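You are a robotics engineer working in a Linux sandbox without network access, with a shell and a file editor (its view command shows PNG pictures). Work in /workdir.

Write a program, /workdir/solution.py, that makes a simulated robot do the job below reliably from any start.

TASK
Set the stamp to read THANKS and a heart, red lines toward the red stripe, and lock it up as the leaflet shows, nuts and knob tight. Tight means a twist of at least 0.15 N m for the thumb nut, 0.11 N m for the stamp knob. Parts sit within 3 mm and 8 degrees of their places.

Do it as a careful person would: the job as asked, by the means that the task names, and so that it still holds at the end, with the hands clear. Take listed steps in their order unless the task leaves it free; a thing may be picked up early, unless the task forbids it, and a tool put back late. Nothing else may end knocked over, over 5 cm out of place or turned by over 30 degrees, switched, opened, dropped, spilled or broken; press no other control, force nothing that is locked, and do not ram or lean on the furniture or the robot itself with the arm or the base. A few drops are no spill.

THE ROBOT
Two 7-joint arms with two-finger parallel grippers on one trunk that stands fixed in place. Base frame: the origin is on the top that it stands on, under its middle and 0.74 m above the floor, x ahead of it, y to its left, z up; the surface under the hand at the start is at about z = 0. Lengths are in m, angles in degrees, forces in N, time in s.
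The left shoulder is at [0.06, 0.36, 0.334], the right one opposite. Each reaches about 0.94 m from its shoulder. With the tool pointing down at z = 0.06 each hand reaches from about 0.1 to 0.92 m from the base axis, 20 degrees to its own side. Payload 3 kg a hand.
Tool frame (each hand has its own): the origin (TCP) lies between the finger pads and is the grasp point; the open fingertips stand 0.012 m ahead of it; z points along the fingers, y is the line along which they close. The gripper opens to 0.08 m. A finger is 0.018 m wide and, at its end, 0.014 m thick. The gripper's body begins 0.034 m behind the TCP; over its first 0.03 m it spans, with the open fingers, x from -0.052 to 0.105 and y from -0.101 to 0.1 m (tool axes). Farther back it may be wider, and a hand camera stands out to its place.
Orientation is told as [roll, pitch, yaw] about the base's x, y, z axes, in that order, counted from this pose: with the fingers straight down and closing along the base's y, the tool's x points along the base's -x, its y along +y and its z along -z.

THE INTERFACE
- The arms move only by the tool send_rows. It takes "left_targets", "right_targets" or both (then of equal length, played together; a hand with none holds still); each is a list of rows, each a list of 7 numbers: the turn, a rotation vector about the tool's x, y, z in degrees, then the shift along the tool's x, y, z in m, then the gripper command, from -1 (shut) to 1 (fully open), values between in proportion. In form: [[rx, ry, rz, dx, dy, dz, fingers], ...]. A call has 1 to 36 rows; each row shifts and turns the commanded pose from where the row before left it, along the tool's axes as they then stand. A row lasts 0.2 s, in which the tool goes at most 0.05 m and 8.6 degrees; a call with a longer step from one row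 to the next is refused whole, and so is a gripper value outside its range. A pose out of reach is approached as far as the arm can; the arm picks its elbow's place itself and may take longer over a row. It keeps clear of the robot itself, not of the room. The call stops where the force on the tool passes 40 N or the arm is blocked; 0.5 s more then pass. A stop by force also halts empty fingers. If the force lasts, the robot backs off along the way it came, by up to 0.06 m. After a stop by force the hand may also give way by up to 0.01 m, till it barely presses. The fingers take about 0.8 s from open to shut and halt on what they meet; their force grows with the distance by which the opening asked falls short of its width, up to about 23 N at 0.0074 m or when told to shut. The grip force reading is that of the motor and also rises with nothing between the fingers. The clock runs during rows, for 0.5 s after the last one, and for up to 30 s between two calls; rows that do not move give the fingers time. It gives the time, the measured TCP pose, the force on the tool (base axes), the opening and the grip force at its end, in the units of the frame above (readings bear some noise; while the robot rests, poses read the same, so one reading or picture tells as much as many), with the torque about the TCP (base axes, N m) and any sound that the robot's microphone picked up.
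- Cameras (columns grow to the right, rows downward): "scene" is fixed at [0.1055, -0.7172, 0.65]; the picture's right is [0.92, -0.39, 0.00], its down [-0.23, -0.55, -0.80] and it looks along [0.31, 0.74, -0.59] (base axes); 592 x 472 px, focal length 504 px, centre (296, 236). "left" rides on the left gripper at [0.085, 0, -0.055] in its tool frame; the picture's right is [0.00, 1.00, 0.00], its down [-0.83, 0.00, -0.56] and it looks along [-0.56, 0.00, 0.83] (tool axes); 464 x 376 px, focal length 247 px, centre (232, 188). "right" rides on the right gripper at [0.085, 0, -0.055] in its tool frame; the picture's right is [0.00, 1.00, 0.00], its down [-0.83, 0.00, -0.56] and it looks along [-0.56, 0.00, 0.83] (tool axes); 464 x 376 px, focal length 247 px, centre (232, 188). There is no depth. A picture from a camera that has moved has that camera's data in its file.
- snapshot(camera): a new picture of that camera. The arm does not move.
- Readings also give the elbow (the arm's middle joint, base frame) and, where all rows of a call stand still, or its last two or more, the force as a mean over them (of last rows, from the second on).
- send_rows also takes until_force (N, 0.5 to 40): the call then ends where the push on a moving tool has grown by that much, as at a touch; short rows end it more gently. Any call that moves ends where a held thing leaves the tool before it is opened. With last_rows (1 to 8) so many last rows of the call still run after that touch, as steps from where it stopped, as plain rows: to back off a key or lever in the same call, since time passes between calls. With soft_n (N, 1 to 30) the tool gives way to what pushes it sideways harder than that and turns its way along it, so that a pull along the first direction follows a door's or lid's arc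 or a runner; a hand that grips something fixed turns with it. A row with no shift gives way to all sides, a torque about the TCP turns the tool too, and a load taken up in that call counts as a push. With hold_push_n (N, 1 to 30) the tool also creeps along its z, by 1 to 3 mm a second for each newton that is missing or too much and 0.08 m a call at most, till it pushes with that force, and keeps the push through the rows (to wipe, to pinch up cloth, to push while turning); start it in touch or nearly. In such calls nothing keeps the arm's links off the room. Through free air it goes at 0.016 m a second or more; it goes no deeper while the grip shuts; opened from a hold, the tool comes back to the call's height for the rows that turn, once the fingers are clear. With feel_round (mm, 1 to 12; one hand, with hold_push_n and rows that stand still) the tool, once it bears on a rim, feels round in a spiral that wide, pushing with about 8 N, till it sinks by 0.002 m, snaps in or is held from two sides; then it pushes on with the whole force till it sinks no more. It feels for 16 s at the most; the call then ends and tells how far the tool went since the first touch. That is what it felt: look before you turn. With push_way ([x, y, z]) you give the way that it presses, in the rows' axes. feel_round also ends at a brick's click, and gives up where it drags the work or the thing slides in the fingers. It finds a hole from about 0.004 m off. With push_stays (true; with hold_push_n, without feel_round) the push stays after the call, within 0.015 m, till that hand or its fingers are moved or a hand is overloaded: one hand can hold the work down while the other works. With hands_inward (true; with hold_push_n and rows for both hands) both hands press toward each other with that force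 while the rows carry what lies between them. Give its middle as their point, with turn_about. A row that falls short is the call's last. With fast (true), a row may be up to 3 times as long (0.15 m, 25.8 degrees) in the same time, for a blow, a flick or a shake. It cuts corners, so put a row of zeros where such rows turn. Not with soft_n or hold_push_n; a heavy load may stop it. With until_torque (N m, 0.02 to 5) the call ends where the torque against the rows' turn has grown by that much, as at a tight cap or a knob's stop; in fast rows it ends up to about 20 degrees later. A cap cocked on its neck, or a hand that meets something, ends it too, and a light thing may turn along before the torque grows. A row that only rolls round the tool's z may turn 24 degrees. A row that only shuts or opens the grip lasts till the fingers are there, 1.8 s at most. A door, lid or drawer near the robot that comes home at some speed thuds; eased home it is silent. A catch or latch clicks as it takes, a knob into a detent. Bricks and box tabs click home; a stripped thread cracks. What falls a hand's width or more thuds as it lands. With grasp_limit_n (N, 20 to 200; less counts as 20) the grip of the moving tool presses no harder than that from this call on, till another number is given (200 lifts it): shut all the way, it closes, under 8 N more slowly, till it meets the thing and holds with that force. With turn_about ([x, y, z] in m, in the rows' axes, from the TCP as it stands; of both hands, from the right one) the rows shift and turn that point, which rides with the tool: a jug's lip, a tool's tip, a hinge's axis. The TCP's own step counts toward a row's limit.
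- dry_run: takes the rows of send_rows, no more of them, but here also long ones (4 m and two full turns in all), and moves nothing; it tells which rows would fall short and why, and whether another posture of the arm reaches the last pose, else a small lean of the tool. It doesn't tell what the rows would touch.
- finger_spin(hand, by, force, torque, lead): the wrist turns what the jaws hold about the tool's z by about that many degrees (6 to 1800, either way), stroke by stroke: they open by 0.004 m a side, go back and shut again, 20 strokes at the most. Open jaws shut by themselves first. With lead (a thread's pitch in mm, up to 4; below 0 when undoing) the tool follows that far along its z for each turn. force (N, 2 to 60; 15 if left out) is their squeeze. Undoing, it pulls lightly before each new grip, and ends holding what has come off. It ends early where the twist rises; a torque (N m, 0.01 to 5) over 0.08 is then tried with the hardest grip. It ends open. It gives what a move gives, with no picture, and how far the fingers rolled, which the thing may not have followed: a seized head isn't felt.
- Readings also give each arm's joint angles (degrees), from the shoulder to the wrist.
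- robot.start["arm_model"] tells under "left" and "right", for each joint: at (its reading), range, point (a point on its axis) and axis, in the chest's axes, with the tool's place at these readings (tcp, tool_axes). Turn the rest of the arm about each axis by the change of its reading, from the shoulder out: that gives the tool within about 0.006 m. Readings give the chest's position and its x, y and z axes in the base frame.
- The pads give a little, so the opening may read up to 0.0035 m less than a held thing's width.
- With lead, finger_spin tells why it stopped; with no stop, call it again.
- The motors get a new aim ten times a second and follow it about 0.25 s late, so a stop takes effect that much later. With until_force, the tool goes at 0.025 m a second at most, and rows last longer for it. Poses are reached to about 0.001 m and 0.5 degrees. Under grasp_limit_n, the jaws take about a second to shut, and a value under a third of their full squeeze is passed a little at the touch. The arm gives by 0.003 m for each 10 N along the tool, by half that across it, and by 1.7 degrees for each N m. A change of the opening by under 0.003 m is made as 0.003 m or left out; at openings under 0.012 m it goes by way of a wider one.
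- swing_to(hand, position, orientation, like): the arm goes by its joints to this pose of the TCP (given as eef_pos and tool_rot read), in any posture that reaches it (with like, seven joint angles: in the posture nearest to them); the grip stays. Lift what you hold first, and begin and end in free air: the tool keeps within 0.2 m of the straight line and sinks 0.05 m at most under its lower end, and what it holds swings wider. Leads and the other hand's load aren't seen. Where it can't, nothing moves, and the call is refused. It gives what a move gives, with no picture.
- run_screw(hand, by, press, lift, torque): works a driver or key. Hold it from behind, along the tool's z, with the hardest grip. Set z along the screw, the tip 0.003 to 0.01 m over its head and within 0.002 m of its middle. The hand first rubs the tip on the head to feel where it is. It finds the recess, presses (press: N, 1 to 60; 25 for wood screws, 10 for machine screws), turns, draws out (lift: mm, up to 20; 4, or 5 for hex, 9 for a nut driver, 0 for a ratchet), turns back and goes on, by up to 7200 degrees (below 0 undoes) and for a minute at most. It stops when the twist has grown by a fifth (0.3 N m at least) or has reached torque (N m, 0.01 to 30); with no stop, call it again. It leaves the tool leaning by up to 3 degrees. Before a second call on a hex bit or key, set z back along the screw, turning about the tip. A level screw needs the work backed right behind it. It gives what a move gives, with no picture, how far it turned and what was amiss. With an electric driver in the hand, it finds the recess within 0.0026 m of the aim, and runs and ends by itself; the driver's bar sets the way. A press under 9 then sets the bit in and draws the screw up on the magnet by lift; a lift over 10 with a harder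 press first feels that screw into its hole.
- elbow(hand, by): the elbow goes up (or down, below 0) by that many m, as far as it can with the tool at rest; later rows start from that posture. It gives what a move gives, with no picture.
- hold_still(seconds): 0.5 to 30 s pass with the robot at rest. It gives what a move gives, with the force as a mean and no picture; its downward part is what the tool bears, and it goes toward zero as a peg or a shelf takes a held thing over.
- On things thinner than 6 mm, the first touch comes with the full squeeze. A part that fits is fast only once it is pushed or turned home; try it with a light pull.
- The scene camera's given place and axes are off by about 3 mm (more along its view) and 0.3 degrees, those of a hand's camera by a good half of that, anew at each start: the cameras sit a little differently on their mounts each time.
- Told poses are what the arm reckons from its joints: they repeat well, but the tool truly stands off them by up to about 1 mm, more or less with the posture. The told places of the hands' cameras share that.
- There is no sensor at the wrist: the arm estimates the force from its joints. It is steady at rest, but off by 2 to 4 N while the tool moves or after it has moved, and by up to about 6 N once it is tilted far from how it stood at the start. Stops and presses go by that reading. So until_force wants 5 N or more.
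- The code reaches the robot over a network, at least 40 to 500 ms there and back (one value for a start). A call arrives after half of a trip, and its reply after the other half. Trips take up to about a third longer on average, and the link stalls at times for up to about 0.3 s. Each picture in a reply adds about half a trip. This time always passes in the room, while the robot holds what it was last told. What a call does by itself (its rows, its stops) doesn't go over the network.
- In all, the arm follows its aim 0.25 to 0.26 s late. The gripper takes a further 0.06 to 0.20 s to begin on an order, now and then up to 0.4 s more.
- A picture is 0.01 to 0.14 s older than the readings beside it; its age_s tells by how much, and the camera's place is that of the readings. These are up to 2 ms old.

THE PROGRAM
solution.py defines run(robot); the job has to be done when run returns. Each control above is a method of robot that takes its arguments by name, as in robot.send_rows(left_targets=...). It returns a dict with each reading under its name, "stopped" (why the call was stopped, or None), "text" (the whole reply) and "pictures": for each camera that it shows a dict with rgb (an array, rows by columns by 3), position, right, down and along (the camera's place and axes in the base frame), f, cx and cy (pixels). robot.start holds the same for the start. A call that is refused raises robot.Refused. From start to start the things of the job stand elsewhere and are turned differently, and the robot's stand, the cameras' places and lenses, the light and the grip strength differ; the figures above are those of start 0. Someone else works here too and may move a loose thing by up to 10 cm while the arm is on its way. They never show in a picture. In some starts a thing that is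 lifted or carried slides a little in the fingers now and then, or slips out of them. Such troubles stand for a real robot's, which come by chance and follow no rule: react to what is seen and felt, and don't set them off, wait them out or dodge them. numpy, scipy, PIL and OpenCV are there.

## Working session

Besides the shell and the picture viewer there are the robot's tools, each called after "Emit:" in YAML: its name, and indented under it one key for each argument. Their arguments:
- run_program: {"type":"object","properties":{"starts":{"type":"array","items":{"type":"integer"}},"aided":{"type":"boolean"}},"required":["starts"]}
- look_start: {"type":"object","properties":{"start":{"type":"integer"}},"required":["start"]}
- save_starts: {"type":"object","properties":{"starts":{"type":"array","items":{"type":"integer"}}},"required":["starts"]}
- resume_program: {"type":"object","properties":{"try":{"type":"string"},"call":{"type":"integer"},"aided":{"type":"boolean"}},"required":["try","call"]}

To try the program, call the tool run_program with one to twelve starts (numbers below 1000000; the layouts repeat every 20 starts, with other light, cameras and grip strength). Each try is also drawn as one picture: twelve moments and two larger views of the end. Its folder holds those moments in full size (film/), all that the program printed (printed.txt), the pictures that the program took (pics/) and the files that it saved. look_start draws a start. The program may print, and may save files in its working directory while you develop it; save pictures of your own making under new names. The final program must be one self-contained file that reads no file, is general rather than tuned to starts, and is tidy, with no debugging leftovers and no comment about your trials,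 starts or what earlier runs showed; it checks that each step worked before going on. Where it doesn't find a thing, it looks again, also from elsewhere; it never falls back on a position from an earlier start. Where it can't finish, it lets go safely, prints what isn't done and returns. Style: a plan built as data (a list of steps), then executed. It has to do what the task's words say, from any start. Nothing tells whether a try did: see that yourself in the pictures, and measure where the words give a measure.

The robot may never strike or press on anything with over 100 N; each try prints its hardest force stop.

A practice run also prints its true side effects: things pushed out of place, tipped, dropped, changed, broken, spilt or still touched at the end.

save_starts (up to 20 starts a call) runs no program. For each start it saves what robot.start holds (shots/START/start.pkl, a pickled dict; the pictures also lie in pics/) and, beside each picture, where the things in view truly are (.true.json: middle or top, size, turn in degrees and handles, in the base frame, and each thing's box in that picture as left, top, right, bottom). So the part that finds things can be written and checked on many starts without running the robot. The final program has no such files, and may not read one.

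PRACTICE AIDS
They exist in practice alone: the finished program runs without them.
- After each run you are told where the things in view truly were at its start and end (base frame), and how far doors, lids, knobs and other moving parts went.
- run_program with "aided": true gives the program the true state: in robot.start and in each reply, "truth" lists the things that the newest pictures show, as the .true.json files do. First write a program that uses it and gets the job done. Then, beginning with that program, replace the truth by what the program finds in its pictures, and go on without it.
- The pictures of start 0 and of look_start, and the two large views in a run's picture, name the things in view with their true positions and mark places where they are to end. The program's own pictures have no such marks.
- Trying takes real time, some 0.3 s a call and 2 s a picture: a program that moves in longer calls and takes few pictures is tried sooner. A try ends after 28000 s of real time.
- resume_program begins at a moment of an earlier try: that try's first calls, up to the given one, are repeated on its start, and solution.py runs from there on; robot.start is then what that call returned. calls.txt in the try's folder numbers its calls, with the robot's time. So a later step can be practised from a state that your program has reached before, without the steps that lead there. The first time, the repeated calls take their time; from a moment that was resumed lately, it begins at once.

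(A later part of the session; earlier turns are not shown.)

Emit:
run_program:
  starts: [212,213,214,215,216,217,218,219,329,448,564,683]
  aided: false

```text
start 212: the program ran to its end; ended at 1056 s after 340 calls; force stops 0; side effects: none; picture: runs/032_start212/film.png
truly, at the start (base frame, m): letter k block middle [0.271, -0.009, 0.021], turned 154.0 degrees; heart block middle [0.343, 0.014, 0.021], turned -121.0 degrees; letter a block middle [0.271, 0.172, 0.021], turned 60.0 degrees; letter s block middle [0.303, 0.044, 0.021], turned -180.0 degrees; letter t block middle [0.47, 0.006, 0.021], turned -70.0 degrees; letter n block middle [0.322, -0.156, 0.021], turned 23.0 degrees; letter h block middle [0.253, 0.088, 0.021], turned 46.0 degrees; locking plate middle [0.459, -0.442, 0.02], turned -102.0 degrees; thumb nut middle [0.496, -0.332, 0.013], turned 15.0 degrees; thumb nut middle [0.396, -0.392, 0.013], turned 152.0 degrees; stamp knob middle [0.346, -0.448, 0.021], turned -147.0 degrees; stamp leaflet middle [0.643, -0.09, 0.133], turned -90.0 degrees; stamp frame middle [0.403, -0.09, 0.029], turned -90.0 degrees; letter e block middle [0.458, 0.091, 0.021], turned -90.0 degrees; stamp parts board middle [0.373, -0.09, 0.008], turned -90.0 degrees
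truly, at the end (base frame, m): letter k block middle [0.403, -0.111, 0.021], turned -90.0 degrees; heart block middle [0.403, -0.153, 0.021], turned -90.0 degrees; letter a block middle [0.403, -0.069, 0.021], turned -89.0 degrees; letter s block middle [0.403, -0.132, 0.021], turned -90.0 degrees; letter t block middle [0.403, -0.027, 0.021], turned -89.0 degrees; letter n block middle [0.403, -0.09, 0.021], turned -90.0 degrees; letter h block middle [0.403, -0.048, 0.021], turned -89.0 degrees; locking plate middle [0.403, -0.089, 0.044], turned -90.0 degrees; thumb nut middle [0.402, -0.002, 0.049], turned -3.0 degrees; thumb nut middle [0.403, -0.178, 0.049], turned 134.0 degrees; stamp knob middle [0.403, -0.089, 0.066], turned 97.0 degrees; teal stitched napkin middle [0.336, 0.502, 0.001], its own corners [[0.468, 0.38, 0.001], [0.459, 0.624, 0.002], [0.212, 0.618, 0.001], [0.221, 0.374, 0.003]], 100% lying open
done: set the T block
done: set the H block
done: set the A block
done: set the N block
done: set the K block
done: set the S block
done: set the heart block
done: lay the plate over the studs
done: tighten the left thumb nut
done: tighten the right thumb nut
done: tighten the knob

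start 213: the program ran to its end; ended at 1385 s after 467 calls; force stops 0; side effects: none; picture: runs/032_start213/film.png
truly, at the start (base frame, m): letter k block middle [0.358, 0.354, 0.015], turned -78.0 degrees; heart block middle [0.284, 0.072, 0.021], turned -11.0 degrees; letter a block middle [0.398, 0.283, 0.021], turned 79.0 degrees; letter s block middle [0.293, -0.004, 0.021], turned -158.0 degrees; letter t block middle [0.323, 0.086, 0.021], turned -159.0 degrees; letter n block middle [0.3, 0.191, 0.021], turned -54.0 degrees; letter h block middle [0.205, 0.026, 0.021], turned 84.0 degrees; locking plate middle [0.413, -0.391, 0.014], turned 31.0 degrees; thumb nut middle [0.297, -0.297, 0.013], turned -170.0 degrees; thumb nut middle [0.432, -0.294, 0.013], turned 19.0 degrees; stamp knob middle [0.28, -0.182, 0.021], turned 178.0 degrees; stamp leaflet middle [0.601, -0.024, 0.133], turned -90.0 degrees; stamp frame middle [0.353, -0.04, 0.029], turned -90.0 degrees; stamp parts board middle [0.323, -0.04, 0.008], turned -90.0 degrees; letter e block middle [0.408, 0.141, 0.021], turned -90.0 degrees; letter r block middle [0.268, 0.265, 0.021], turned 0.0 degrees
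truly, at the end (base frame, m): letter k block middle [0.351, -0.06, 0.021], turned -90.0 degrees; heart block middle [0.351, -0.102, 0.021], turned -90.0 degrees; letter a block middle [0.351, -0.018, 0.021], turned -90.0 degrees; letter s block middle [0.351, -0.081, 0.021], turned -90.0 degrees; letter t block middle [0.351, 0.024, 0.021], turned -90.0 degrees; letter n block middle [0.351, -0.039, 0.021], turned -90.0 degrees; letter h block middle [0.351, 0.003, 0.021], turned -90.0 degrees; locking plate middle [0.352, -0.039, 0.044], turned 90.0 degrees; thumb nut middle [0.352, 0.049, 0.049], turned 169.0 degrees; thumb nut middle [0.352, -0.127, 0.049], turned 0.0 degrees; stamp knob middle [0.352, -0.039, 0.066], turned 141.0 degrees; teal stitched napkin middle [0.286, 0.552, 0.001], its own corners [[0.418, 0.43, 0.001], [0.409, 0.674, 0.002], [0.163, 0.668, 0.001], [0.171, 0.424, 0.003]], 100% lying open
done: set the T block
set the H block: the fingers missed the block
done: set the H block
done: set the A block
done: set the N block
done: set the K block
done: set the S block
done: set the heart block
done: lay the plate over the studs
done: tighten the left thumb nut
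done: tighten the right thumb nut
done: tighten the knob

start 214: the program ran to its end; ended at 954 s after 424 calls; force stops 0; side effects: none; picture: runs/032_start214/film.png
truly, at the start (base frame, m): letter k block middle [0.437, 0.385, 0.021], turned 151.0 degrees; heart block middle [0.421, 0.475, 0.009], turned 158.0 degrees; letter a block middle [0.307, 0.403, 0.021], turned 178.0 degrees; letter s block middle [0.342, 0.091, 0.021], turned -139.0 degrees; letter t block middle [0.48, -0.067, 0.021], turned 13.0 degrees; letter n block middle [0.239, 0.016, 0.021], turned 81.0 degrees; letter h block middle [0.276, 0.054, 0.021], turned -102.0 degrees; locking plate middle [0.449, -0.23, 0.024], turned -91.0 degrees; thumb nut middle [0.346, -0.12, 0.013], turned -136.0 degrees; thumb nut middle [0.336, -0.333, 0.007], turned -88.0 degrees; stamp knob middle [0.389, -0.295, 0.021], turned -68.0 degrees; letter e block middle [0.458, 0.241, 0.021], turned -90.0 degrees; stamp leaflet middle [0.643, 0.06, 0.133], turned -90.0 degrees; letter r block middle [0.318, 0.365, 0.021], turned 0.0 degrees; stamp frame middle [0.403, 0.06, 0.029], turned -90.0 degrees; stamp parts board middle [0.373, 0.06, 0.008], turned -90.0 degrees
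truly, at the end (base frame, m): letter k block middle [0.403, 0.038, 0.021], turned -90.0 degrees; heart block middle [0.403, -0.004, 0.021], turned -90.0 degrees; letter a block middle [0.404, 0.08, 0.021], turned -90.0 degrees; letter s block middle [0.403, 0.017, 0.021], turned -90.0 degrees; letter t block middle [0.404, 0.122, 0.021], turned -90.0 degrees; letter n block middle [0.403, 0.059, 0.021], turned -90.0 degrees; letter h block middle [0.404, 0.101, 0.021], turned -91.0 degrees; locking plate middle [0.403, 0.059, 0.044], turned -90.0 degrees; thumb nut middle [0.404, 0.147, 0.049], turned -158.0 degrees; thumb nut middle [0.32, -0.339, 0.011], turned -77.0 degrees; stamp knob middle [0.384, -0.298, 0.021], turned -119.0 degrees; teal stitched napkin middle [0.336, 0.652, 0.001], its own corners [[0.468, 0.53, 0.001], [0.459, 0.774, 0.002], [0.213, 0.768, 0.001], [0.221, 0.524, 0.003]], 100% lying open; letter r block middle [0.318, 0.365, 0.021], turned 0.0 degrees
done: set the T block
done: set the H block
done: set the A block
set the N block: the right arm did not arrive: stopped (right hand): the held thing left the tool; the commanded pose is now the measured one
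done: set the N block
done: set the K block
done: set the S block
done: set the heart block
done: lay the plate over the studs
done: tighten the left thumb nut
tighten the right thumb nut: the left hand did not arrive: stopped in row 8 (left hand): the held thing left the tool; the commanded pose is now the measured one
tighten the right thumb nut: no hand gets at the nut
tighten the right thumb nut: no hand gets at the nut
tighten the right thumb nut: no hand gets at the nut
tighten the right thumb nut: no hand gets at the nut
tighten the right thumb nut: no hand gets at the nut
tighten the right thumb nut: no hand gets at the nut
tighten the right thumb nut: no hand gets at the nut
tighten the right thumb nut: no hand gets at the nut
tighten the right thumb nut: no hand gets at the nut
tighten the right thumb nut: no hand gets at the nut
tighten the right thumb nut: no hand gets at the nut
tighten the right thumb nut: no hand gets at the nut
tighten the right thumb nut: no hand gets at the nut
tighten the right thumb nut: no hand gets at the nut
tighten the right thumb nut: no hand gets at the nut
tighten the right thumb nut: no hand gets at the nut
tighten the right thumb nut: no hand gets at the nut
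tighten the right thumb nut: no hand gets at the nut
tighten the right thumb nut: no hand gets at the nut
tighten the right thumb nut: no hand gets at the nut
tighten the right thumb nut: no hand gets at the nut
tighten the right thumb nut: no hand gets at the nut
tighten the right thumb nut: no hand gets at the nut
stopped: it failed too often
not done: tighten the right thumb nut; tighten the knob

start 215: the program ran to its end; ended at 1079 s after 362 calls; force stops 0; side effects: none; picture: runs/032_start215/film.png
truly, at the start (base frame, m): letter k block middle [0.367, 0.352, 0.015], turned -155.0 degrees; heart block middle [0.372, 0.234, 0.021], turned 42.0 degrees; letter a block middle [0.195, 0.113, 0.021], turned 63.0 degrees; letter s block middle [0.306, -0.099, 0.021], turned 174.0 degrees; letter t block middle [0.452, -0.024, 0.021], turned -38.0 degrees; letter n block middle [0.272, 0.033, 0.021], turned 8.0 degrees; letter h block middle [0.288, -0.03, 0.021], turned -51.0 degrees; locking plate middle [0.398, -0.285, 0.024], turned -90.0 degrees; thumb nut middle [0.455, -0.339, 0.013], turned 54.0 degrees; thumb nut middle [0.296, -0.149, 0.013], turned -136.0 degrees; stamp knob middle [0.303, -0.358, 0.021], turned 59.0 degrees; stamp leaflet middle [0.593, -0.04, 0.133], turned -90.0 degrees; letter e block middle [0.408, 0.141, 0.021], turned -90.0 degrees; stamp frame middle [0.353, -0.04, 0.029], turned -90.0 degrees
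truly, at the end (base frame, m): heart block middle [0.353, -0.103, 0.021], turned -90.0 degrees; letter a block middle [0.352, -0.019, 0.021], turned -90.0 degrees; letter s block middle [0.353, -0.082, 0.021], turned -90.0 degrees; letter t block middle [0.353, 0.023, 0.021], turned -90.0 degrees; letter n block middle [0.352, -0.039, 0.021], turned -90.0 degrees; letter h block middle [0.352, 0.003, 0.021], turned -90.0 degrees; locking plate middle [0.353, -0.04, 0.044], turned -90.0 degrees; thumb nut middle [0.352, -0.128, 0.049], turned 30.0 degrees; thumb nut middle [0.353, 0.048, 0.049], turned -157.0 degrees; stamp knob middle [0.353, -0.04, 0.066], turned 153.0 degrees; teal stitched napkin middle [0.286, 0.552, 0.001], its own corners [[0.418, 0.43, 0.001], [0.409, 0.674, 0.002], [0.163, 0.668, 0.001], [0.171, 0.424, 0.003]], 100% lying open
done: set the T block
done: set the H block
done: set the A block
done: set the N block
done: set the K block
done: set the S block
done: set the heart block
done: lay the plate over the studs
done: tighten the left thumb nut
done: tighten the right thumb nut
done: tighten the knob

start 216: the program ran to its end; ended at 1020 s after 339 calls; force stops 0; side effects: none; picture: runs/032_start216/film.png
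truly, at the start (base frame, m): letter k block middle [0.227, 0.279, 0.021], turned -120.0 degrees; heart block middle [0.442, 0.404, 0.015], turned -107.0 degrees; letter a block middle [0.33, 0.118, 0.021], turned 111.0 degrees; letter s block middle [0.269, 0.329, 0.021], turned -84.0 degrees; letter t block middle [0.394, 0.17, 0.021], turned -9.0 degrees; letter n block middle [0.316, 0.176, 0.021], turned 147.0 degrees; letter h block middle [0.248, 0.222, 0.021], turned -45.0 degrees; locking plate middle [0.409, -0.29, 0.014], turned -70.0 degrees; thumb nut middle [0.514, -0.28, 0.013], turned 157.0 degrees; thumb nut middle [0.353, -0.079, 0.013], turned 168.0 degrees; stamp knob middle [0.328, -0.305, 0.028], turned -90.0 degrees; stamp leaflet middle [0.643, 0.01, 0.133], turned -90.0 degrees; letter e block middle [0.458, 0.191, 0.021], turned -90.0 degrees; letter r block middle [0.318, 0.315, 0.021], turned 0.0 degrees; stamp frame middle [0.403, 0.01, 0.029], turned -90.0 degrees; stamp parts board middle [0.373, 0.01, 0.008], turned -90.0 degrees
truly, at the end (base frame, m): letter k block middle [0.402, -0.011, 0.021], turned -90.0 degrees; heart block middle [0.402, -0.053, 0.021], turned -90.0 degrees; letter a block middle [0.402, 0.032, 0.021], turned -90.0 degrees; letter s block middle [0.402, -0.031, 0.021], turned -90.0 degrees; letter t block middle [0.402, 0.074, 0.021], turned -90.0 degrees; letter n block middle [0.402, 0.01, 0.021], turned -90.0 degrees; letter h block middle [0.402, 0.053, 0.021], turned -90.0 degrees; locking plate middle [0.402, 0.011, 0.044], turned -90.0 degrees; thumb nut middle [0.402, -0.077, 0.049], turned 138.0 degrees; thumb nut middle [0.402, 0.099, 0.049], turned 146.0 degrees; stamp knob middle [0.402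, 0.011, 0.066], turned -87.0 degrees; teal stitched napkin middle [0.336, 0.602, 0.001], its own corners [[0.468, 0.48, 0.001], [0.459, 0.724, 0.002], [0.213, 0.718, 0.001], [0.221, 0.474, 0.003]], 100% lying open; letter r block middle [0.318, 0.315, 0.021], turned 0.0 degrees
done: set the T block
done: set the H block
done: set the A block
done: set the N block
done: set the K block
done: set the S block
done: set the heart block
done: lay the plate over the studs
done: tighten the left thumb nut
done: tighten the right thumb nut
done: tighten the knob

start 217: the program ran to its end; ended at 1620 s after 567 calls; force stops 0; side effects: none; picture: runs/032_start217/film.png
truly, at the start (base frame, m): letter k block middle [0.177, 0.168, 0.021], turned -45.0 degrees; heart block middle [0.216, 0.096, 0.021], turned 160.0 degrees; letter a block middle [0.384, 0.283, 0.021], turned 66.0 degrees; letter s block middle [0.285, 0.378, 0.021], turned -114.0 degrees; letter t block middle [0.46, 0.151, 0.021], turned -117.0 degrees; letter n block middle [0.179, -0.003, 0.021], turned -138.0 degrees; letter h block middle [0.249, -0.044, 0.021], turned 127.0 degrees; locking plate middle [0.364, -0.322, 0.021], turned -151.0 degrees; thumb nut middle [0.342, -0.283, 0.013], turned 178.0 degrees; thumb nut middle [0.302, -0.132, 0.013], turned -166.0 degrees; stamp knob middle [0.293, -0.204, 0.021], turned 118.0 degrees; stamp leaflet middle [0.593, 0.01, 0.133], turned -90.0 degrees; letter e block middle [0.408, 0.191, 0.021], turned -90.0 degrees; stamp frame middle [0.353, 0.01, 0.029], turned -90.0 degrees; letter r block middle [0.268, 0.315, 0.021], turned 0.0 degrees; stamp parts board middle [0.323, 0.01, 0.008], turned -90.0 degrees
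truly, at the end (base frame, m): letter k block middle [0.352, -0.01, 0.021], turned -90.0 degrees; heart block middle [0.352, -0.052, 0.021], turned -90.0 degrees; letter a block middle [0.352, 0.032, 0.021], turned -90.0 degrees; letter s block middle [0.352, -0.031, 0.021], turned -90.0 degrees; letter t block middle [0.353, 0.074, 0.021], turned -90.0 degrees; letter n block middle [0.352, 0.011, 0.021], turned -90.0 degrees; letter h block middle [0.353, 0.053, 0.021], turned -90.0 degrees; locking plate middle [0.352, 0.011, 0.044], turned 90.0 degrees; thumb nut middle [0.352, -0.077, 0.049], turned 155.0 degrees; thumb nut middle [0.353, 0.099, 0.049], turned -179.0 degrees; stamp knob middle [0.352, 0.011, 0.066], turned 25.0 degrees; teal stitched napkin middle [0.286, 0.602, 0.001], its own corners [[0.418, 0.48, 0.001], [0.409, 0.724, 0.002], [0.163, 0.718, 0.001], [0.171, 0.474, 0.003]], 100% lying open
done: set the T block
done: set the H block
set the A block: the block is no longer where it was
done: set the A block
done: set the N block
done: set the K block
done: set the S block
set the heart block: the right arm did not arrive: stopped (right hand): the held thing left the tool; the commanded pose is now the measured one
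done: set the heart block
done: lay the plate over the studs
done: tighten the left thumb nut
done: tighten the right thumb nut
tighten the knob: the left hand did not arrive: stopped in row 7 (left hand): the held thing left the tool; the commanded pose is now the measured one
done: tighten the knob

start 218: the program ran to its end; ended at 1302 s after 383 calls; force stops 0; side effects: none; picture: runs/032_start218/film.png
truly, at the start (base frame, m): letter k block middle [0.427, 0.277, 0.021], turned 10.0 degrees; heart block middle [0.272, 0.25, 0.021], turned 27.0 degrees; letter a block middle [0.417, 0.355, 0.021], turned 80.0 degrees; letter s block middle [0.285, 0.192, 0.021], turned 89.0 degrees; letter t block middle [0.518, -0.1, 0.021], turned 98.0 degrees; letter n block middle [0.323, 0.356, 0.021], turned 27.0 degrees; letter h block middle [0.261, 0.002, 0.021], turned 84.0 degrees; locking plate middle [0.447, -0.356, 0.019], turned -89.0 degrees; thumb nut middle [0.518, -0.287, 0.013], turned -58.0 degrees; thumb nut middle [0.389, -0.239, 0.013], turned 70.0 degrees; stamp knob middle [0.333, -0.358, 0.021], turned 120.0 degrees; letter e block middle [0.458, 0.191, 0.021], turned -90.0 degrees; stamp leaflet middle [0.643, 0.01, 0.133], turned -90.0 degrees; stamp frame middle [0.403, 0.01, 0.029], turned -90.0 degrees; letter r block middle [0.318, 0.315, 0.021], turned 0.0 degrees; stamp parts board middle [0.373, 0.01, 0.008], turned -90.0 degrees
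truly, at the end (base frame, m): letter k block middle [0.403, -0.01, 0.021], turned -90.0 degrees; heart block middle [0.403, -0.053, 0.021], turned -90.0 degrees; letter a block middle [0.402, 0.032, 0.021], turned -90.0 degrees; letter s block middle [0.403, -0.031, 0.021], turned -90.0 degrees; letter t block middle [0.403, 0.074, 0.021], turned -90.0 degrees; letter n block middle [0.402, 0.011, 0.021], turned -90.0 degrees; letter h block middle [0.402, 0.053, 0.021], turned -90.0 degrees; locking plate middle [0.402, 0.011, 0.044], turned -90.0 degrees; thumb nut middle [0.403, -0.077, 0.049], turned -82.0 degrees; thumb nut middle [0.402, 0.099, 0.049], turned 48.0 degrees; stamp knob middle [0.402, 0.011, 0.066], turned 117.0 degrees; teal stitched napkin middle [0.336, 0.602, 0.001], its own corners [[0.468, 0.48, 0.001], [0.459, 0.724, 0.002], [0.213, 0.718, 0.001], [0.221, 0.474, 0.003]], 100% lying open; letter r block middle [0.318, 0.315, 0.021], turned 0.0 degrees
set the T block: the chosen grip on the block is not clear
done: set the T block
done: set the H block
done: set the A block
done: set the N block
done: set the K block
done: set the S block
done: set the heart block
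done: lay the plate over the studs
done: tighten the left thumb nut
done: tighten the right thumb nut
done: tighten the knob

start 219: the program ran to its end; ended at 1109 s after 379 calls; force stops 0; side effects: none; picture: runs/032_start219/film.png
truly, at the start (base frame, m): letter k block middle [0.314, 0.408, 0.021], turned 153.0 degrees; heart block middle [0.224, 0.067, 0.021], turned 76.0 degrees; letter a block middle [0.303, 0.099, 0.021], turned -58.0 degrees; letter s block middle [0.184, 0.202, 0.021], turned -150.0 degrees; letter t block middle [0.403, 0.028, 0.021], turned 103.0 degrees; letter n block middle [0.203, 0.153, 0.021], turned 170.0 degrees; letter h block middle [0.256, -0.011, 0.021], turned -138.0 degrees; locking plate middle [0.444, -0.256, 0.02], turned -8.0 degrees; thumb nut middle [0.463, -0.194, 0.013], turned 45.0 degrees; thumb nut middle [0.277, -0.062, 0.013], turned -139.0 degrees; stamp knob middle [0.288, -0.121, 0.021], turned -40.0 degrees; letter e block middle [0.408, 0.241, 0.021], turned -90.0 degrees; letter r block middle [0.268, 0.365, 0.021], turned 0.0 degrees; stamp leaflet middle [0.593, 0.06, 0.133], turned -90.0 degrees; stamp frame middle [0.353, 0.06, 0.029], turned -90.0 degrees; stamp parts board middle [0.323, 0.06, 0.008], turned -90.0 degrees
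truly, at the end (base frame, m): letter k block middle [0.353, 0.039, 0.021], turned -90.0 degrees; heart block middle [0.353, -0.003, 0.021], turned -90.0 degrees; letter a block middle [0.353, 0.081, 0.021], turned -90.0 degrees; letter s block middle [0.353, 0.018, 0.021], turned -90.0 degrees; letter t block middle [0.353, 0.123, 0.021], turned -90.0 degrees; letter n block middle [0.353, 0.06, 0.021], turned -90.0 degrees; letter h block middle [0.353, 0.102, 0.021], turned -91.0 degrees; locking plate middle [0.353, 0.06, 0.044], turned 90.0 degrees; thumb nut middle [0.352, -0.028, 0.049], turned 26.0 degrees; thumb nut middle [0.354, 0.148, 0.049], turned -158.0 degrees; stamp knob middle [0.353, 0.06, 0.066], turned 81.0 degrees; teal stitched napkin middle [0.286, 0.652, 0.001], its own corners [[0.418, 0.53, 0.001], [0.409, 0.774, 0.002], [0.163, 0.768, 0.001], [0.171, 0.524, 0.003]], 100% lying open; letter r block middle [0.268, 0.365, 0.021], turned 0.0 degrees
done: set the T block
done: set the H block
done: set the A block
done: set the N block
done: set the K block
done: set the S block
done: set the heart block
done: lay the plate over the studs
done: tighten the left thumb nut
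done: tighten the right thumb nut
done: tighten the knob

start 329: the program ran to its end; ended at 1376 s after 490 calls; force stops 0; side effects: none; picture: runs/032_start329/film.png
truly, at the start (base frame, m): letter k block middle [0.368, 0.518, 0.009], turned 33.0 degrees; heart block middle [0.333, 0.528, 0.009], turned 130.0 degrees; letter a block middle [0.461, 0.426, 0.021], turned 47.0 degrees; letter s block middle [0.454, 0.5, 0.015], turned -144.0 degrees; letter t block middle [0.477, 0.176, 0.021], turned -77.0 degrees; letter n block middle [0.258, 0.163, 0.021], turned 51.0 degrees; letter h block middle [0.27, 0.037, 0.021], turned -11.0 degrees; locking plate middle [0.323, -0.126, 0.014], turned -4.0 degrees; thumb nut middle [0.328, 0.005, 0.013], turned -118.0 degrees; thumb nut middle [0.377, -0.275, 0.01], turned -53.0 degrees; stamp knob middle [0.507, -0.208, 0.021], turned -137.0 degrees; stamp leaflet middle [0.643, 0.11, 0.133], turned -90.0 degrees; stamp frame middle [0.403, 0.11, 0.029], turned -90.0 degrees; letter r block middle [0.318, 0.415, 0.021], turned 0.0 degrees; stamp parts board middle [0.373, 0.11, 0.008], turned -90.0 degrees; letter e block middle [0.458, 0.291, 0.021], turned -90.0 degrees
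truly, at the end (base frame, m): letter k block middle [0.403, 0.088, 0.021], turned -90.0 degrees; heart block middle [0.404, 0.046, 0.021], turned -90.0 degrees; letter a block middle [0.403, 0.13, 0.021], turned -90.0 degrees; letter s block middle [0.403, 0.067, 0.021], turned -90.0 degrees; letter t block middle [0.403, 0.173, 0.021], turned -90.0 degrees; letter n block middle [0.403, 0.109, 0.021], turned -89.0 degrees; letter h block middle [0.403, 0.151, 0.021], turned -90.0 degrees; locking plate middle [0.403, 0.109, 0.044], turned -90.0 degrees; thumb nut middle [0.402, 0.197, 0.049], turned -129.0 degrees; thumb nut middle [0.404, 0.021, 0.049], turned 3.0 degrees; stamp knob middle [0.403, 0.109, 0.066], turned 47.0 degrees; teal stitched napkin middle [0.336, 0.702, 0.001], its own corners [[0.468, 0.58, 0.001], [0.459, 0.824, 0.002], [0.213, 0.818, 0.001], [0.221, 0.574, 0.003]], 100% lying open; letter r block middle [0.318, 0.415, 0.021], turned 0.0 degrees
done: set the T block
done: set the H block
done: set the A block
set the N block: the right arm did not arrive: stopped (right hand): the held thing left the tool; the commanded pose is now the measured one
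done: set the N block
done: set the K block
done: set the S block
done: set the heart block
done: lay the plate over the studs
done: tighten the left thumb nut
done: tighten the right thumb nut
tighten the knob: the right arm did not arrive: stopped (right hand): the held thing left the tool; the commanded pose is now the measured one
done: tighten the knob

start 448: the program ran to its end; ended at 1361 s after 534 calls; force stops 0; side effects: none; picture: runs/032_start448/film.png
truly, at the start (base frame, m): letter k block middle [0.271, 0.277, 0.021], turned -46.0 degrees; heart block middle [0.237, 0.346, 0.021], turned -96.0 degrees; letter a block middle [0.245, 0.417, 0.021], turned -100.0 degrees; letter s block middle [0.219, 0.105, 0.021], turned 74.0 degrees; letter t block middle [0.472, 0.212, 0.021], turned -76.0 degrees; letter n block middle [0.281, 0.314, 0.021], turned 0.0 degrees; letter h block middle [0.253, 0.194, 0.021], turned 134.0 degrees; locking plate middle [0.405, -0.279, 0.012], turned -179.0 degrees; thumb nut middle [0.49, -0.125, 0.013], turned 20.0 degrees; thumb nut middle [0.398, -0.209, 0.013], turned 144.0 degrees; stamp knob middle [0.501, -0.18, 0.021], turned 130.0 degrees; stamp leaflet middle [0.643, 0.11, 0.133], turned -90.0 degrees; letter r block middle [0.318, 0.415, 0.021], turned 0.0 degrees; letter e block middle [0.458, 0.291, 0.021], turned -90.0 degrees; stamp frame middle [0.403, 0.11, 0.029], turned -90.0 degrees; stamp parts board middle [0.373, 0.11, 0.008], turned -90.0 degrees
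truly, at the end (base frame, m): letter k block middle [0.404, 0.087, 0.021], turned -90.0 degrees; heart block middle [0.404, 0.045, 0.021], turned -90.0 degrees; letter a block middle [0.403, 0.13, 0.021], turned -90.0 degrees; letter s block middle [0.404, 0.066, 0.021], turned -90.0 degrees; letter t block middle [0.403, 0.172, 0.021], turned -90.0 degrees; letter n block middle [0.404, 0.109, 0.021], turned -90.0 degrees; letter h block middle [0.403, 0.151, 0.021], turned -90.0 degrees; locking plate middle [0.403, 0.108, 0.044], turned 90.0 degrees; thumb nut middle [0.403, 0.196, 0.049], turned 4.0 degrees; thumb nut middle [0.403, 0.02, 0.049], turned 124.0 degrees; stamp knob middle [0.403, 0.108, 0.066], turned 114.0 degrees; teal stitched napkin middle [0.336, 0.702, 0.001], its own corners [[0.468, 0.58, 0.001], [0.459, 0.824, 0.002], [0.213, 0.818, 0.001], [0.221, 0.574, 0.003]], 100% lying open; letter r block middle [0.318, 0.414, 0.021], turned 0.0 degrees
set the T block: the block is no longer where it was
done: set the T block
set the H block: the right arm did not arrive: stopped (right hand): the held thing left the tool; the commanded pose is now the measured one
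done: set the H block
done: set the A block
done: set the N block
done: set the K block
done: set the S block
done: set the heart block
done: lay the plate over the studs
done: tighten the left thumb nut
tighten the right thumb nut: the right hand did not arrive: stopped in row 8 (right hand): the held thing left the tool; the commanded pose is now the measured one
done: tighten the right thumb nut
done: tighten the knob

start 564: the program ran to its end; ended at 1263 s after 461 calls; force stops 0; side effects: none; picture: runs/032_start564/film.png
truly, at the start (base frame, m): letter k block middle [0.412, 0.338, 0.021], turned -75.0 degrees; heart block middle [0.212, 0.219, 0.021], turned -142.0 degrees; letter a block middle [0.289, 0.339, 0.021], turned -38.0 degrees; letter s block middle [0.294, 0.083, 0.021], turned 24.0 degrees; letter t block middle [0.461, -0.028, 0.021], turned -152.0 degrees; letter n block middle [0.198, 0.035, 0.021], turned -98.0 degrees; letter h block middle [0.172, -0.025, 0.021], turned 80.0 degrees; locking plate middle [0.428, -0.338, 0.022], turned 34.0 degrees; thumb nut middle [0.278, -0.225, 0.013], turned -90.0 degrees; thumb nut middle [0.298, -0.294, 0.013], turned -12.0 degrees; stamp knob middle [0.278, -0.355, 0.028], turned -90.0 degrees; stamp leaflet middle [0.593, -0.04, 0.133], turned -90.0 degrees; stamp frame middle [0.353, -0.04, 0.029], turned -90.0 degrees; letter e block middle [0.408, 0.141, 0.021], turned -90.0 degrees; stamp parts board middle [0.323, -0.04, 0.008], turned -90.0 degrees; letter r block middle [0.268, 0.265, 0.021], turned 0.0 degrees
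truly, at the end (base frame, m): letter k block middle [0.353, -0.059, 0.021], turned -90.0 degrees; heart block middle [0.353, -0.101, 0.021], turned -91.0 degrees; letter a block middle [0.353, -0.017, 0.021], turned -90.0 degrees; letter s block middle [0.353, -0.08, 0.021], turned -90.0 degrees; letter t block middle [0.354, 0.025, 0.021], turned -90.0 degrees; letter n block middle [0.353, -0.038, 0.021], turned -90.0 degrees; letter h block middle [0.354, 0.004, 0.021], turned -91.0 degrees; locking plate middle [0.352, -0.038, 0.044], turned 90.0 degrees; thumb nut middle [0.354, 0.05, 0.049], turned -111.0 degrees; thumb nut middle [0.352, -0.126, 0.049], turned -37.0 degrees; stamp knob middle [0.352, -0.038, 0.066], turned -177.0 degrees; teal stitched napkin middle [0.286, 0.552, 0.001], its own corners [[0.418, 0.43, 0.001], [0.409, 0.674, 0.002], [0.163, 0.668, 0.001], [0.171, 0.424, 0.003]], 100% lying open
done: set the T block
done: set the H block
done: set the A block
done: set the N block
done: set the K block
done: set the S block
done: set the heart block
done: lay the plate over the studs
done: tighten the left thumb nut
tighten the right thumb nut: the nut is no longer where it was
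tighten the right thumb nut: the fingers do not get down to the nut: stopped in row 4 (left hand): the force on the tool changed by as much as was asked; the commanded pose now lies on the row's line, as far along as the tool got
tighten the right thumb nut: the fingers do not get down to the nut: stopped in row 7 (left hand): the force on the tool changed by as much as was asked; the commanded pose now lies on the row's line, as far along as the tool got
tighten the right thumb nut: the fingers do not get down to the nut: stopped in row 6 (left hand): the force on the tool changed by as much as was asked; the commanded pose now lies on the row's line, as far along as the tool got
tighten the right thumb nut: the fingers do not get down to the nut: stopped in row 5 (left hand): the force on the tool changed by as much as was asked; the commanded pose now lies on the row's line, as far along as the tool got
tighten the right thumb nut: the fingers do not get down to the nut: stopped in row 5 (left hand): the force on the tool changed by as much as was asked; the commanded pose now lies on the row's line, as far along as the tool got
tighten the right thumb nut: the fingers do not get down to the nut: stopped in row 5 (left hand): the force on the tool changed by as much as was asked; the commanded pose now lies on the row's line, as far along as the tool got
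tighten the right thumb nut: the fingers do not get down to the nut: stopped in row 6 (right hand): the force on the tool changed by as much as was asked; the commanded pose now lies on the row's line, as far along as the tool got
done: tighten the right thumb nut
done: tighten the knob

start 683: the program ran to its end; ended at 1122 s after 358 calls; force stops 0; side effects: none; picture: runs/032_start683/film.png
truly, at the start (base frame, m): letter k block middle [0.172, 0.142, 0.021], turned 4.0 degrees; heart block middle [0.302, 0.243, 0.021], turned -107.0 degrees; letter a block middle [0.201, 0.073, 0.021], turned 176.0 degrees; letter s block middle [0.256, 0.056, 0.021], turned 119.0 degrees; letter t block middle [0.407, -0.045, 0.021], turned 71.0 degrees; letter n block middle [0.323, 0.186, 0.021], turned 131.0 degrees; letter h block middle [0.248, 0.114, 0.021], turned -38.0 degrees; locking plate middle [0.377, -0.294, 0.02], turned -112.0 degrees; thumb nut middle [0.332, -0.434, 0.007], turned -148.0 degrees; thumb nut middle [0.292, -0.171, 0.013], turned 39.0 degrees; stamp knob middle [0.281, -0.343, 0.021], turned -151.0 degrees; stamp leaflet middle [0.593, -0.04, 0.133], turned -90.0 degrees; letter e block middle [0.408, 0.141, 0.021], turned -90.0 degrees; stamp frame middle [0.353, -0.04, 0.029], turned -90.0 degrees; stamp parts board middle [0.323, -0.04, 0.008], turned -90.0 degrees; letter r block middle [0.268, 0.265, 0.021], turned 0.0 degrees
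truly, at the end (base frame, m): letter k block middle [0.353, -0.061, 0.021], turned -90.0 degrees; heart block middle [0.354, -0.103, 0.021], turned -90.0 degrees; letter a block middle [0.353, -0.019, 0.021], turned -89.0 degrees; letter s block middle [0.354, -0.082, 0.021], turned -90.0 degrees; letter t block middle [0.353, 0.024, 0.021], turned -90.0 degrees; letter n block middle [0.353, -0.04, 0.021], turned -90.0 degrees; letter h block middle [0.353, 0.002, 0.021], turned -89.0 degrees; locking plate middle [0.353, -0.04, 0.044], turned -90.0 degrees; thumb nut middle [0.354, -0.127, 0.049], turned -168.0 degrees; thumb nut middle [0.352, 0.049, 0.049], turned 17.0 degrees; stamp knob middle [0.353, -0.04, 0.066], turned 116.0 degrees; teal stitched napkin middle [0.286, 0.552, 0.001], its own corners [[0.418, 0.43, 0.001], [0.409, 0.674, 0.002], [0.163, 0.668, 0.001], [0.171, 0.424, 0.003]], 100% lying open
done: set the T block
done: set the H block
done: set the A block
done: set the N block
done: set the K block
done: set the S block
done: set the heart block
done: lay the plate over the studs
done: tighten the left thumb nut
done: tighten the right thumb nut
done: tighten the knob
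```

```bash
cd /workdir; ls runs/032_start214/pics/*.png | tail -32 | xargs -n1 basename | tr '\n' ' '; echo; tail -75 runs/032_start214/calls.txt | head -32 | cut -c1-100; cat src/j_grips.py
```

```text
334_right.png 336_right.png 339_right.png 342_right.png 359_right.png 361_right.png 365_left.png 370_left.png 375_left.png 377_left.png 382_left.png 386_left.png 390_left.png 394_left.png 398_left.png 403_left.png 407_left.png 411_left.png 415_left.png 419_left.png 424_left.png 428_left.png 432_left.png 436_left.png 440_left.png 445_left.png 449_left.png 453_left.png 457_left.png 461_left.png 466_left.png 470_left.png 
349 784.5 s send_rows
350 785.4 s swing_to
351 785.4 s snapshot
352 792.6 s send_rows
353 793.4 s send_rows
354 794.2 s swing_to
355 794.2 s snapshot
356 801.4 s send_rows
357 802.1 s send_rows
358 803.0 s swing_to
359 803.0 s snapshot
360 810.0 s send_rows
361 810.8 s send_rows
362 811.6 s swing_to
363 811.6 s snapshot
364 819.4 s send_rows
365 820.1 s send_rows
366 821.0 s swing_to
367 821.0 s snapshot
368 828.7 s send_rows
369 829.5 s send_rows
370 830.3 s swing_to
371 830.4 s snapshot
372 837.7 s send_rows
373 838.5 s send_rows
374 839.3 s swing_to
375 839.4 s snapshot
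376 846.6 s send_rows
377 847.3 s send_rows
378 848.2 s swing_to
379 848.2 s snapshot
380 855.2 s send_rows


# ---------------------------------------------------------------- choosing grips and places

@dataclass
class Purchase:
    """Where the TCP goes on a part's axis, upright and upside down, its width there, and how much higher will do."""
    height: float
    inverted: float
    width: float
    lift: float


GRIPS = {BLOCK: Purchase(0.029, 0.016, 0.018, 0.008), NUT: Purchase(0.011, 0.002, 0.0236, 0.007),
         KNOB: Purchase(0.034, 0.028, 0.034, 0.004), PLATE: Purchase(0.008, 0.0, 0.036, 0.007)}
BY_STUD = Purchase(0.0215, 0.0, 0.006, 0.003)
OPEN = 0.08
HOVER = 0.05
LEAST_ROOM = 0.001
PITCHES = (-46, 62)
LONGEST_DROP = 0.016
SEATING_LEAN = 16


@dataclass
class Reach:
    """A pose of the tool, with the posture in which an arm comes to it."""
    cost: float
    tool: np.ndarray
    opening: float = OPEN
    arm: Arm = None
    posture: np.ndarray = None
    width: float = 0.0
    skew: float = 0.0
    is_seat: bool = False


def hand_room(tool, opening, solids):
    return clearance(solids, apply(tool, hand_points(opening)), 0.02).min()


def reached(arm, options, solids, rise, near=None, enough=4):
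    """The best of some tool poses that an arm can come down to from above, or None."""
    found = []
    for option in sorted(options, key=lambda option: option.cost):
        if hand_room(option.tool, option.opening, solids) < LEAST_ROOM:
            continue
        tools = [shifted(option.tool, rise * UP), option.tool] if rise else [option.tool]
        posture, strain = arm.posture(tools, solids, near)
        if posture is not None:
            found.append(replace(option, cost=option.cost + strain, arm=arm, posture=posture))
        if len(found) == enough:
            break
    return min(found, key=lambda reach: reach.cost, default=None)


def viewpoints(mount, point, distance, side, solids):
    """Tool poses whose camera sees a point from about the given side."""
    options = []
    for yaw, pitch in itertools.product(range(-180, 180, 30), range(-16, 65, 10)):
        tool = tool_pose((0, 0, 0), yaw, pitch)
        camera = tool @ mount
        sight = unit(camera[:3, 2] - 0.12 * camera[:3, 1])
        tool, off = shifted(tool, point - camera[:3, 3] - distance * sight), angle(-sight, side)
        if off < 28 and hand_room(tool, OPEN, solids) > 0.012:
            options.append(Reach(off / 25 + abs(pitch) / 60 + abs(yaw) / 360, tool))
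    return options


def closing_lines(thing):
    """Level lines along which the fingers can close on a thing: (direction, grip point, purchase, pitches)."""
    purchase, axes, lean = GRIPS[thing.shape], thing.at[:3, :3].T, tilt(thing.at)
    point = apply(thing.at, (purchase.inverted if lean > 135 else purchase.height) * UP)
    pitches = range(-45, 56, 5) if lean > 20 else range(-30, 51, 10)
    if thing.shape is PLATE:
        lines = [axes[1]]
    elif thing.shape is BLOCK:
        lines = [axis for axis in axes[:2] if abs(axis[2]) < 0.5]
    elif 6 < lean < 174:
        lines = [np.cross(axes[2], UP)]
    else:
        lines = rot(2, np.arange(0, 180, 22.5))[:, 0]
    ways = [(line, point, purchase, pitches) for line in lines]
    if thing.shape is BLOCK and abs(lean - 90) < 20:
        ways.append((axes[2], thing.middle + 0.003 * UP, replace(purchase, width=0.03), [0]))
    if thing.shape is PLATE:
        ways += [(line, apply(thing.at, BY_STUD.height * UP), BY_STUD, range(-20, 21, 10)) for line in axes[:2]]
    return ways


def grips(thing, solids, skews=(0,)):
    """The grips on a thing that leave the hand clear, the most natural first.

    A skew is the angle by which the fingers close askew to the thing.
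    """
    found = []
    for (line, point, purchase, pitches), side, skew in itertools.product(closing_lines(thing), (-90, 90), skews):
        yaw, width = wrap(heading(line) + side + skew), purchase.width
        lifts = np.arange(0, purchase.lift + 0.0005, 0.001)
        for pitch, spare in itertools.product(pitches, (0.024, 0.016) if skew else (0.014, 0.006)):
            tool = tool_pose(point, yaw, pitch)
            hand = apply(tool, hand_points(width + spare))
            clear = lifts[clearance(solids, hand + lifts[:, None, None] * UP, 0.01).min(1) > LEAST_ROOM + 0.0003]
            if len(clear) and not (found and np.allclose(found[-1].tool, shifted(tool, clear[0] * UP))):
                cost = abs(pitch) / 12 + abs(yaw) / 360 + abs(skew) / 10 + 150 * clear[0] + 60 * max(0, 0.014 - spare)
                cost += 4 * (purchase is BY_STUD)
                found.append(Reach(cost, shifted(tool, clear[0] * UP), width + spare, width=width, skew=skew))
    return sorted(found, key=lambda grip: grip.cost)


def pinched(thing, tool, width):
    """A thing's pose in the tool's axes once the fingers have centred it and, unless it is round, squared it."""
    hold, centre = inverse(tool) @ thing.at, thing.shape.middle
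    axes = hold[:3, :3].T
    if thing.shape is BLOCK:
        line = axes[np.abs(axes[:, 1]).argmax()]
        hold = pose(turn=turn_onto(line, line * (0, 1, 0))) @ hold
    elif thing.shape is PLATE:
        line = axes[2 if width == BY_STUD.width else 0]
        hold = pose(turn=turn_onto(line, line * (1, 0, 1))) @ hold
    else:
        centre = GRIPS[thing.shape].height * UP
    return shifted(hold, -apply(hold, centre) * (0, 1, 0))


def measured_hold(shape, hold, view, screens, is_lifted):
    """A held part's pose in the tool's axes as a view shows it, and its support.

    One view tells little of depth. So the part is taken to be at the height where it rested till
    it is lifted, and then to stay put or slide straight down, unless something else fits far better.
    """
    closing = view.tool[:3, 1]
    level = unit(np.cross(UP, closing))
    axes = np.column_stack([level, closing, np.cross(level, closing)])
    sideways, rolling, pivoting = (1.0, 5.0, 2.0) if shape is PLATE else (0.4, 1.0, 0.4)

    def best(offsets, along, down, pivoting, handicap):
        prior = leeway((along, sideways, down), (rolling, pivoting, 0.7), axes)
        guesses = [nudged(view.tool @ hold, np.r_[axes @ (x, 0, z), np.radians(pitch) * closing])
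                   for x, z, pitch in offsets]
        at, support = max((fit(shape, at, view, prior, screens, (4, 2.5, 1.2), margin=0) for at in guesses),
                          key=lambda pair: pair[1])
        return support - handicap, support, inverse(view.tool) @ at

    fits = [best(itertools.product((0, -0.003, 0.003), (0, 0.003, 0.006), (0, -10, 10)), 1.0, 1.0, 3.0, 0.25)]
    if is_lifted:
        fits += [best([(0, 0, 0)], 0.15, 0.15, pivoting, 0.0),
                 best([(0, z, 0) for z in (0.001, 0.003, 0.005, 0.008)], 0.1, 1.5, pivoting, 0.03)]
    else:
        fits += [best([(x, 0, 0) for x in (0, -0.002, 0.002)], 2.0, 0.1, pivoting, 0.0)]
    _, support, hold = max(fits, key=lambda entry: entry[0])
    return hold, support


def seats(step, frame, hold, opening):
    """Tool poses that put a held part in its place; there are none for a plate held by its stud."""
    if opening < GRIPS[step.shape].width:
        return []
    turns = {BLOCK: [0], PLATE: [0, 180]}.get(step.shape, range(0, 360, 30))
    tools = [frame @ pose(step.place, rot(2, turn)) @ inverse(hold) for turn in turns]
    lean = angle(tools[0][:3, 2], -UP)
    opening = min(opening, GRIPS[step.shape].width + 0.007)
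    return [Reach(lean / 8, tool, opening, is_seat=True) for tool in tools if lean < SEATING_LEAN]


def free_spots(bench, thing):
    """Some open spots on the board near a thing, with their costs."""
    grid = np.array(list(itertools.product(range(-330, 331, 20), range(-150, 91, 20), [0]))) / 1000
    spots = apply(bench.frame, grid)
    room = np.min([solid.distance(spots + 0.008 * UP) for solid in bench.obstacles(thing)], axis=0)
    far = np.linalg.norm((spots - thing.middle)[:, :2], axis=1)
    costs = 3 * far + 40 * np.maximum(0, 0.08 - room) + 10 * np.maximum(0, np.abs(spots[:, 1]) - 0.28)
    chosen = []
    for index in np.argsort(costs):
        if all(np.linalg.norm(spots[index] - other) > 0.07 for other, _ in chosen) and len(chosen) < 8:
            chosen.append((spots[index], costs[index]))
    return chosen


def free_places(bench, thing, lean, spots):
    """Poses in which a thing would rest on the board, clear of all else, with their costs."""
    places, board, obstacles = [], bench.fixed([BOARD]), bench.obstacles(thing)
    for (spot, cost), bearing in itertools.product(spots, range(0, 360, 30)):
        at = thing.shape.resting(spot, lean, bearing)
        outline = apply(at, thing.shape.skin[::3])
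        if clearance(obstacles, outline, 0.03, table=False).min() > 0.02 and floor(board, outline).min() > 0:
            places.append((at, cost))
    return places


def set_downs(shape, lean, places, hold, opening):
    """Tool poses that set a held part down in one of some poses with the given tilt."""
    axis, pointer = DOWNWARD @ hold[:3, 2], 2 if lean else 0
    if abs(axis[1]) > 0.7:
        pitches = [0] if lean == 90 else []
    else:
        pitches = {wrap(side * lean - np.degrees(np.arctan2(axis[0], axis[2]))) for side in (-1, 1)}
    options = []
    for pitch in pitches:
        tool = tool_pose((0, 0, 0), 0, pitch)
        if not lean:
            tool = pose(turn=turn_onto((tool @ hold)[:3, 2], UP)) @ tool
        held = tool @ hold
        foot = np.r_[apply(held, shape.middle)[:2], apply(held, shape.skin)[:, 2].min()]
        drop = max(0.0, foot[2] + 0.0005 - apply(tool, hand_points(opening))[:, 2].min())
        if not PITCHES[0] < pitch < PITCHES[1] or drop > (LONGEST_DROP if lean else 0.001):
            continue
        for at, cost in places:
            spot = np.r_[apply(at, shape.middle)[:2], BOARD_TOP + 0.001 + drop]
            turn = rot(2, heading(at[:3, pointer]) - heading(held[:3, pointer]))
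            there = pose(spot, turn) @ shifted(tool, -foot)
            options.append(Reach(cost + abs(pitch) / 12 + 300 * drop, there, opening))
    return options


def transfers(arms, thing, destination, others, skews=(0,)):
    """The grips from which an arm can bring a thing to a destination; the cost is that of both ends."""
    solids = others + thing.solids
    for grip in grips(thing, solids, skews):
        targets = destination(pinched(thing, grip.tool, grip.width), grip.opening)
        for arm in arms if targets else []:
            take = reached(arm, [grip], solids, HOVER, arm.joints)
            give = take and reached(arm, targets, others, HOVER, take.posture, enough=3)
            if give:
                yield replace(take, cost=take.cost + give.cost)


def destinations(arms, bench, thing, step):
    """Where a thing may go, the best first; each is a function from its hold to tool poses.

    A thing that can't go to its place is stood up on an open spot; if that can't be done at once,
    it is laid down where a hand can get at it better.
    """
    shape, spots, others = thing.shape, free_spots(bench, thing), bench.solids(thing)

    def can_be_raised(at, lean):
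        spot = [(np.r_[apply(at, shape.middle)[:2], BOARD_TOP], 0)]
        ways = (partial(set_downs, shape, less, free_places(bench, thing, less, spot))
                for less in shape.tilts if less < lean)
        return any(any(transfers(arms, Thing(shape, at), way, others)) for way in ways)

    @cache
    def places(lean, is_choosy):
        if not is_choosy:
            return free_places(bench, thing, lean, spots)
        good = ((place for place in free_places(bench, thing, lean, [spot]) if can_be_raised(place[0], lean))
                for spot in spots)
        return list(itertools.islice((place for here in good for place in itertools.islice(here, 3)), 12))

    def to_board(lean, is_choosy, hold, opening):
        return set_downs(shape, lean, places(lean, is_choosy), hold, opening)

    def to_place(hold, opening):
        is_known = step.suits(thing) and (thing.sharpness or not step.glyph)
        return seats(step, bench.frame, hold, opening) if is_known else []

    leans = sorted({min(lean, 90) for lean in shape.tilts if lean})
    return [to_place, partial(to_board, 0, False)] + [
        partial(to_board, lean, is_choosy) for is_choosy in (True, False) for lean in leans]
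```

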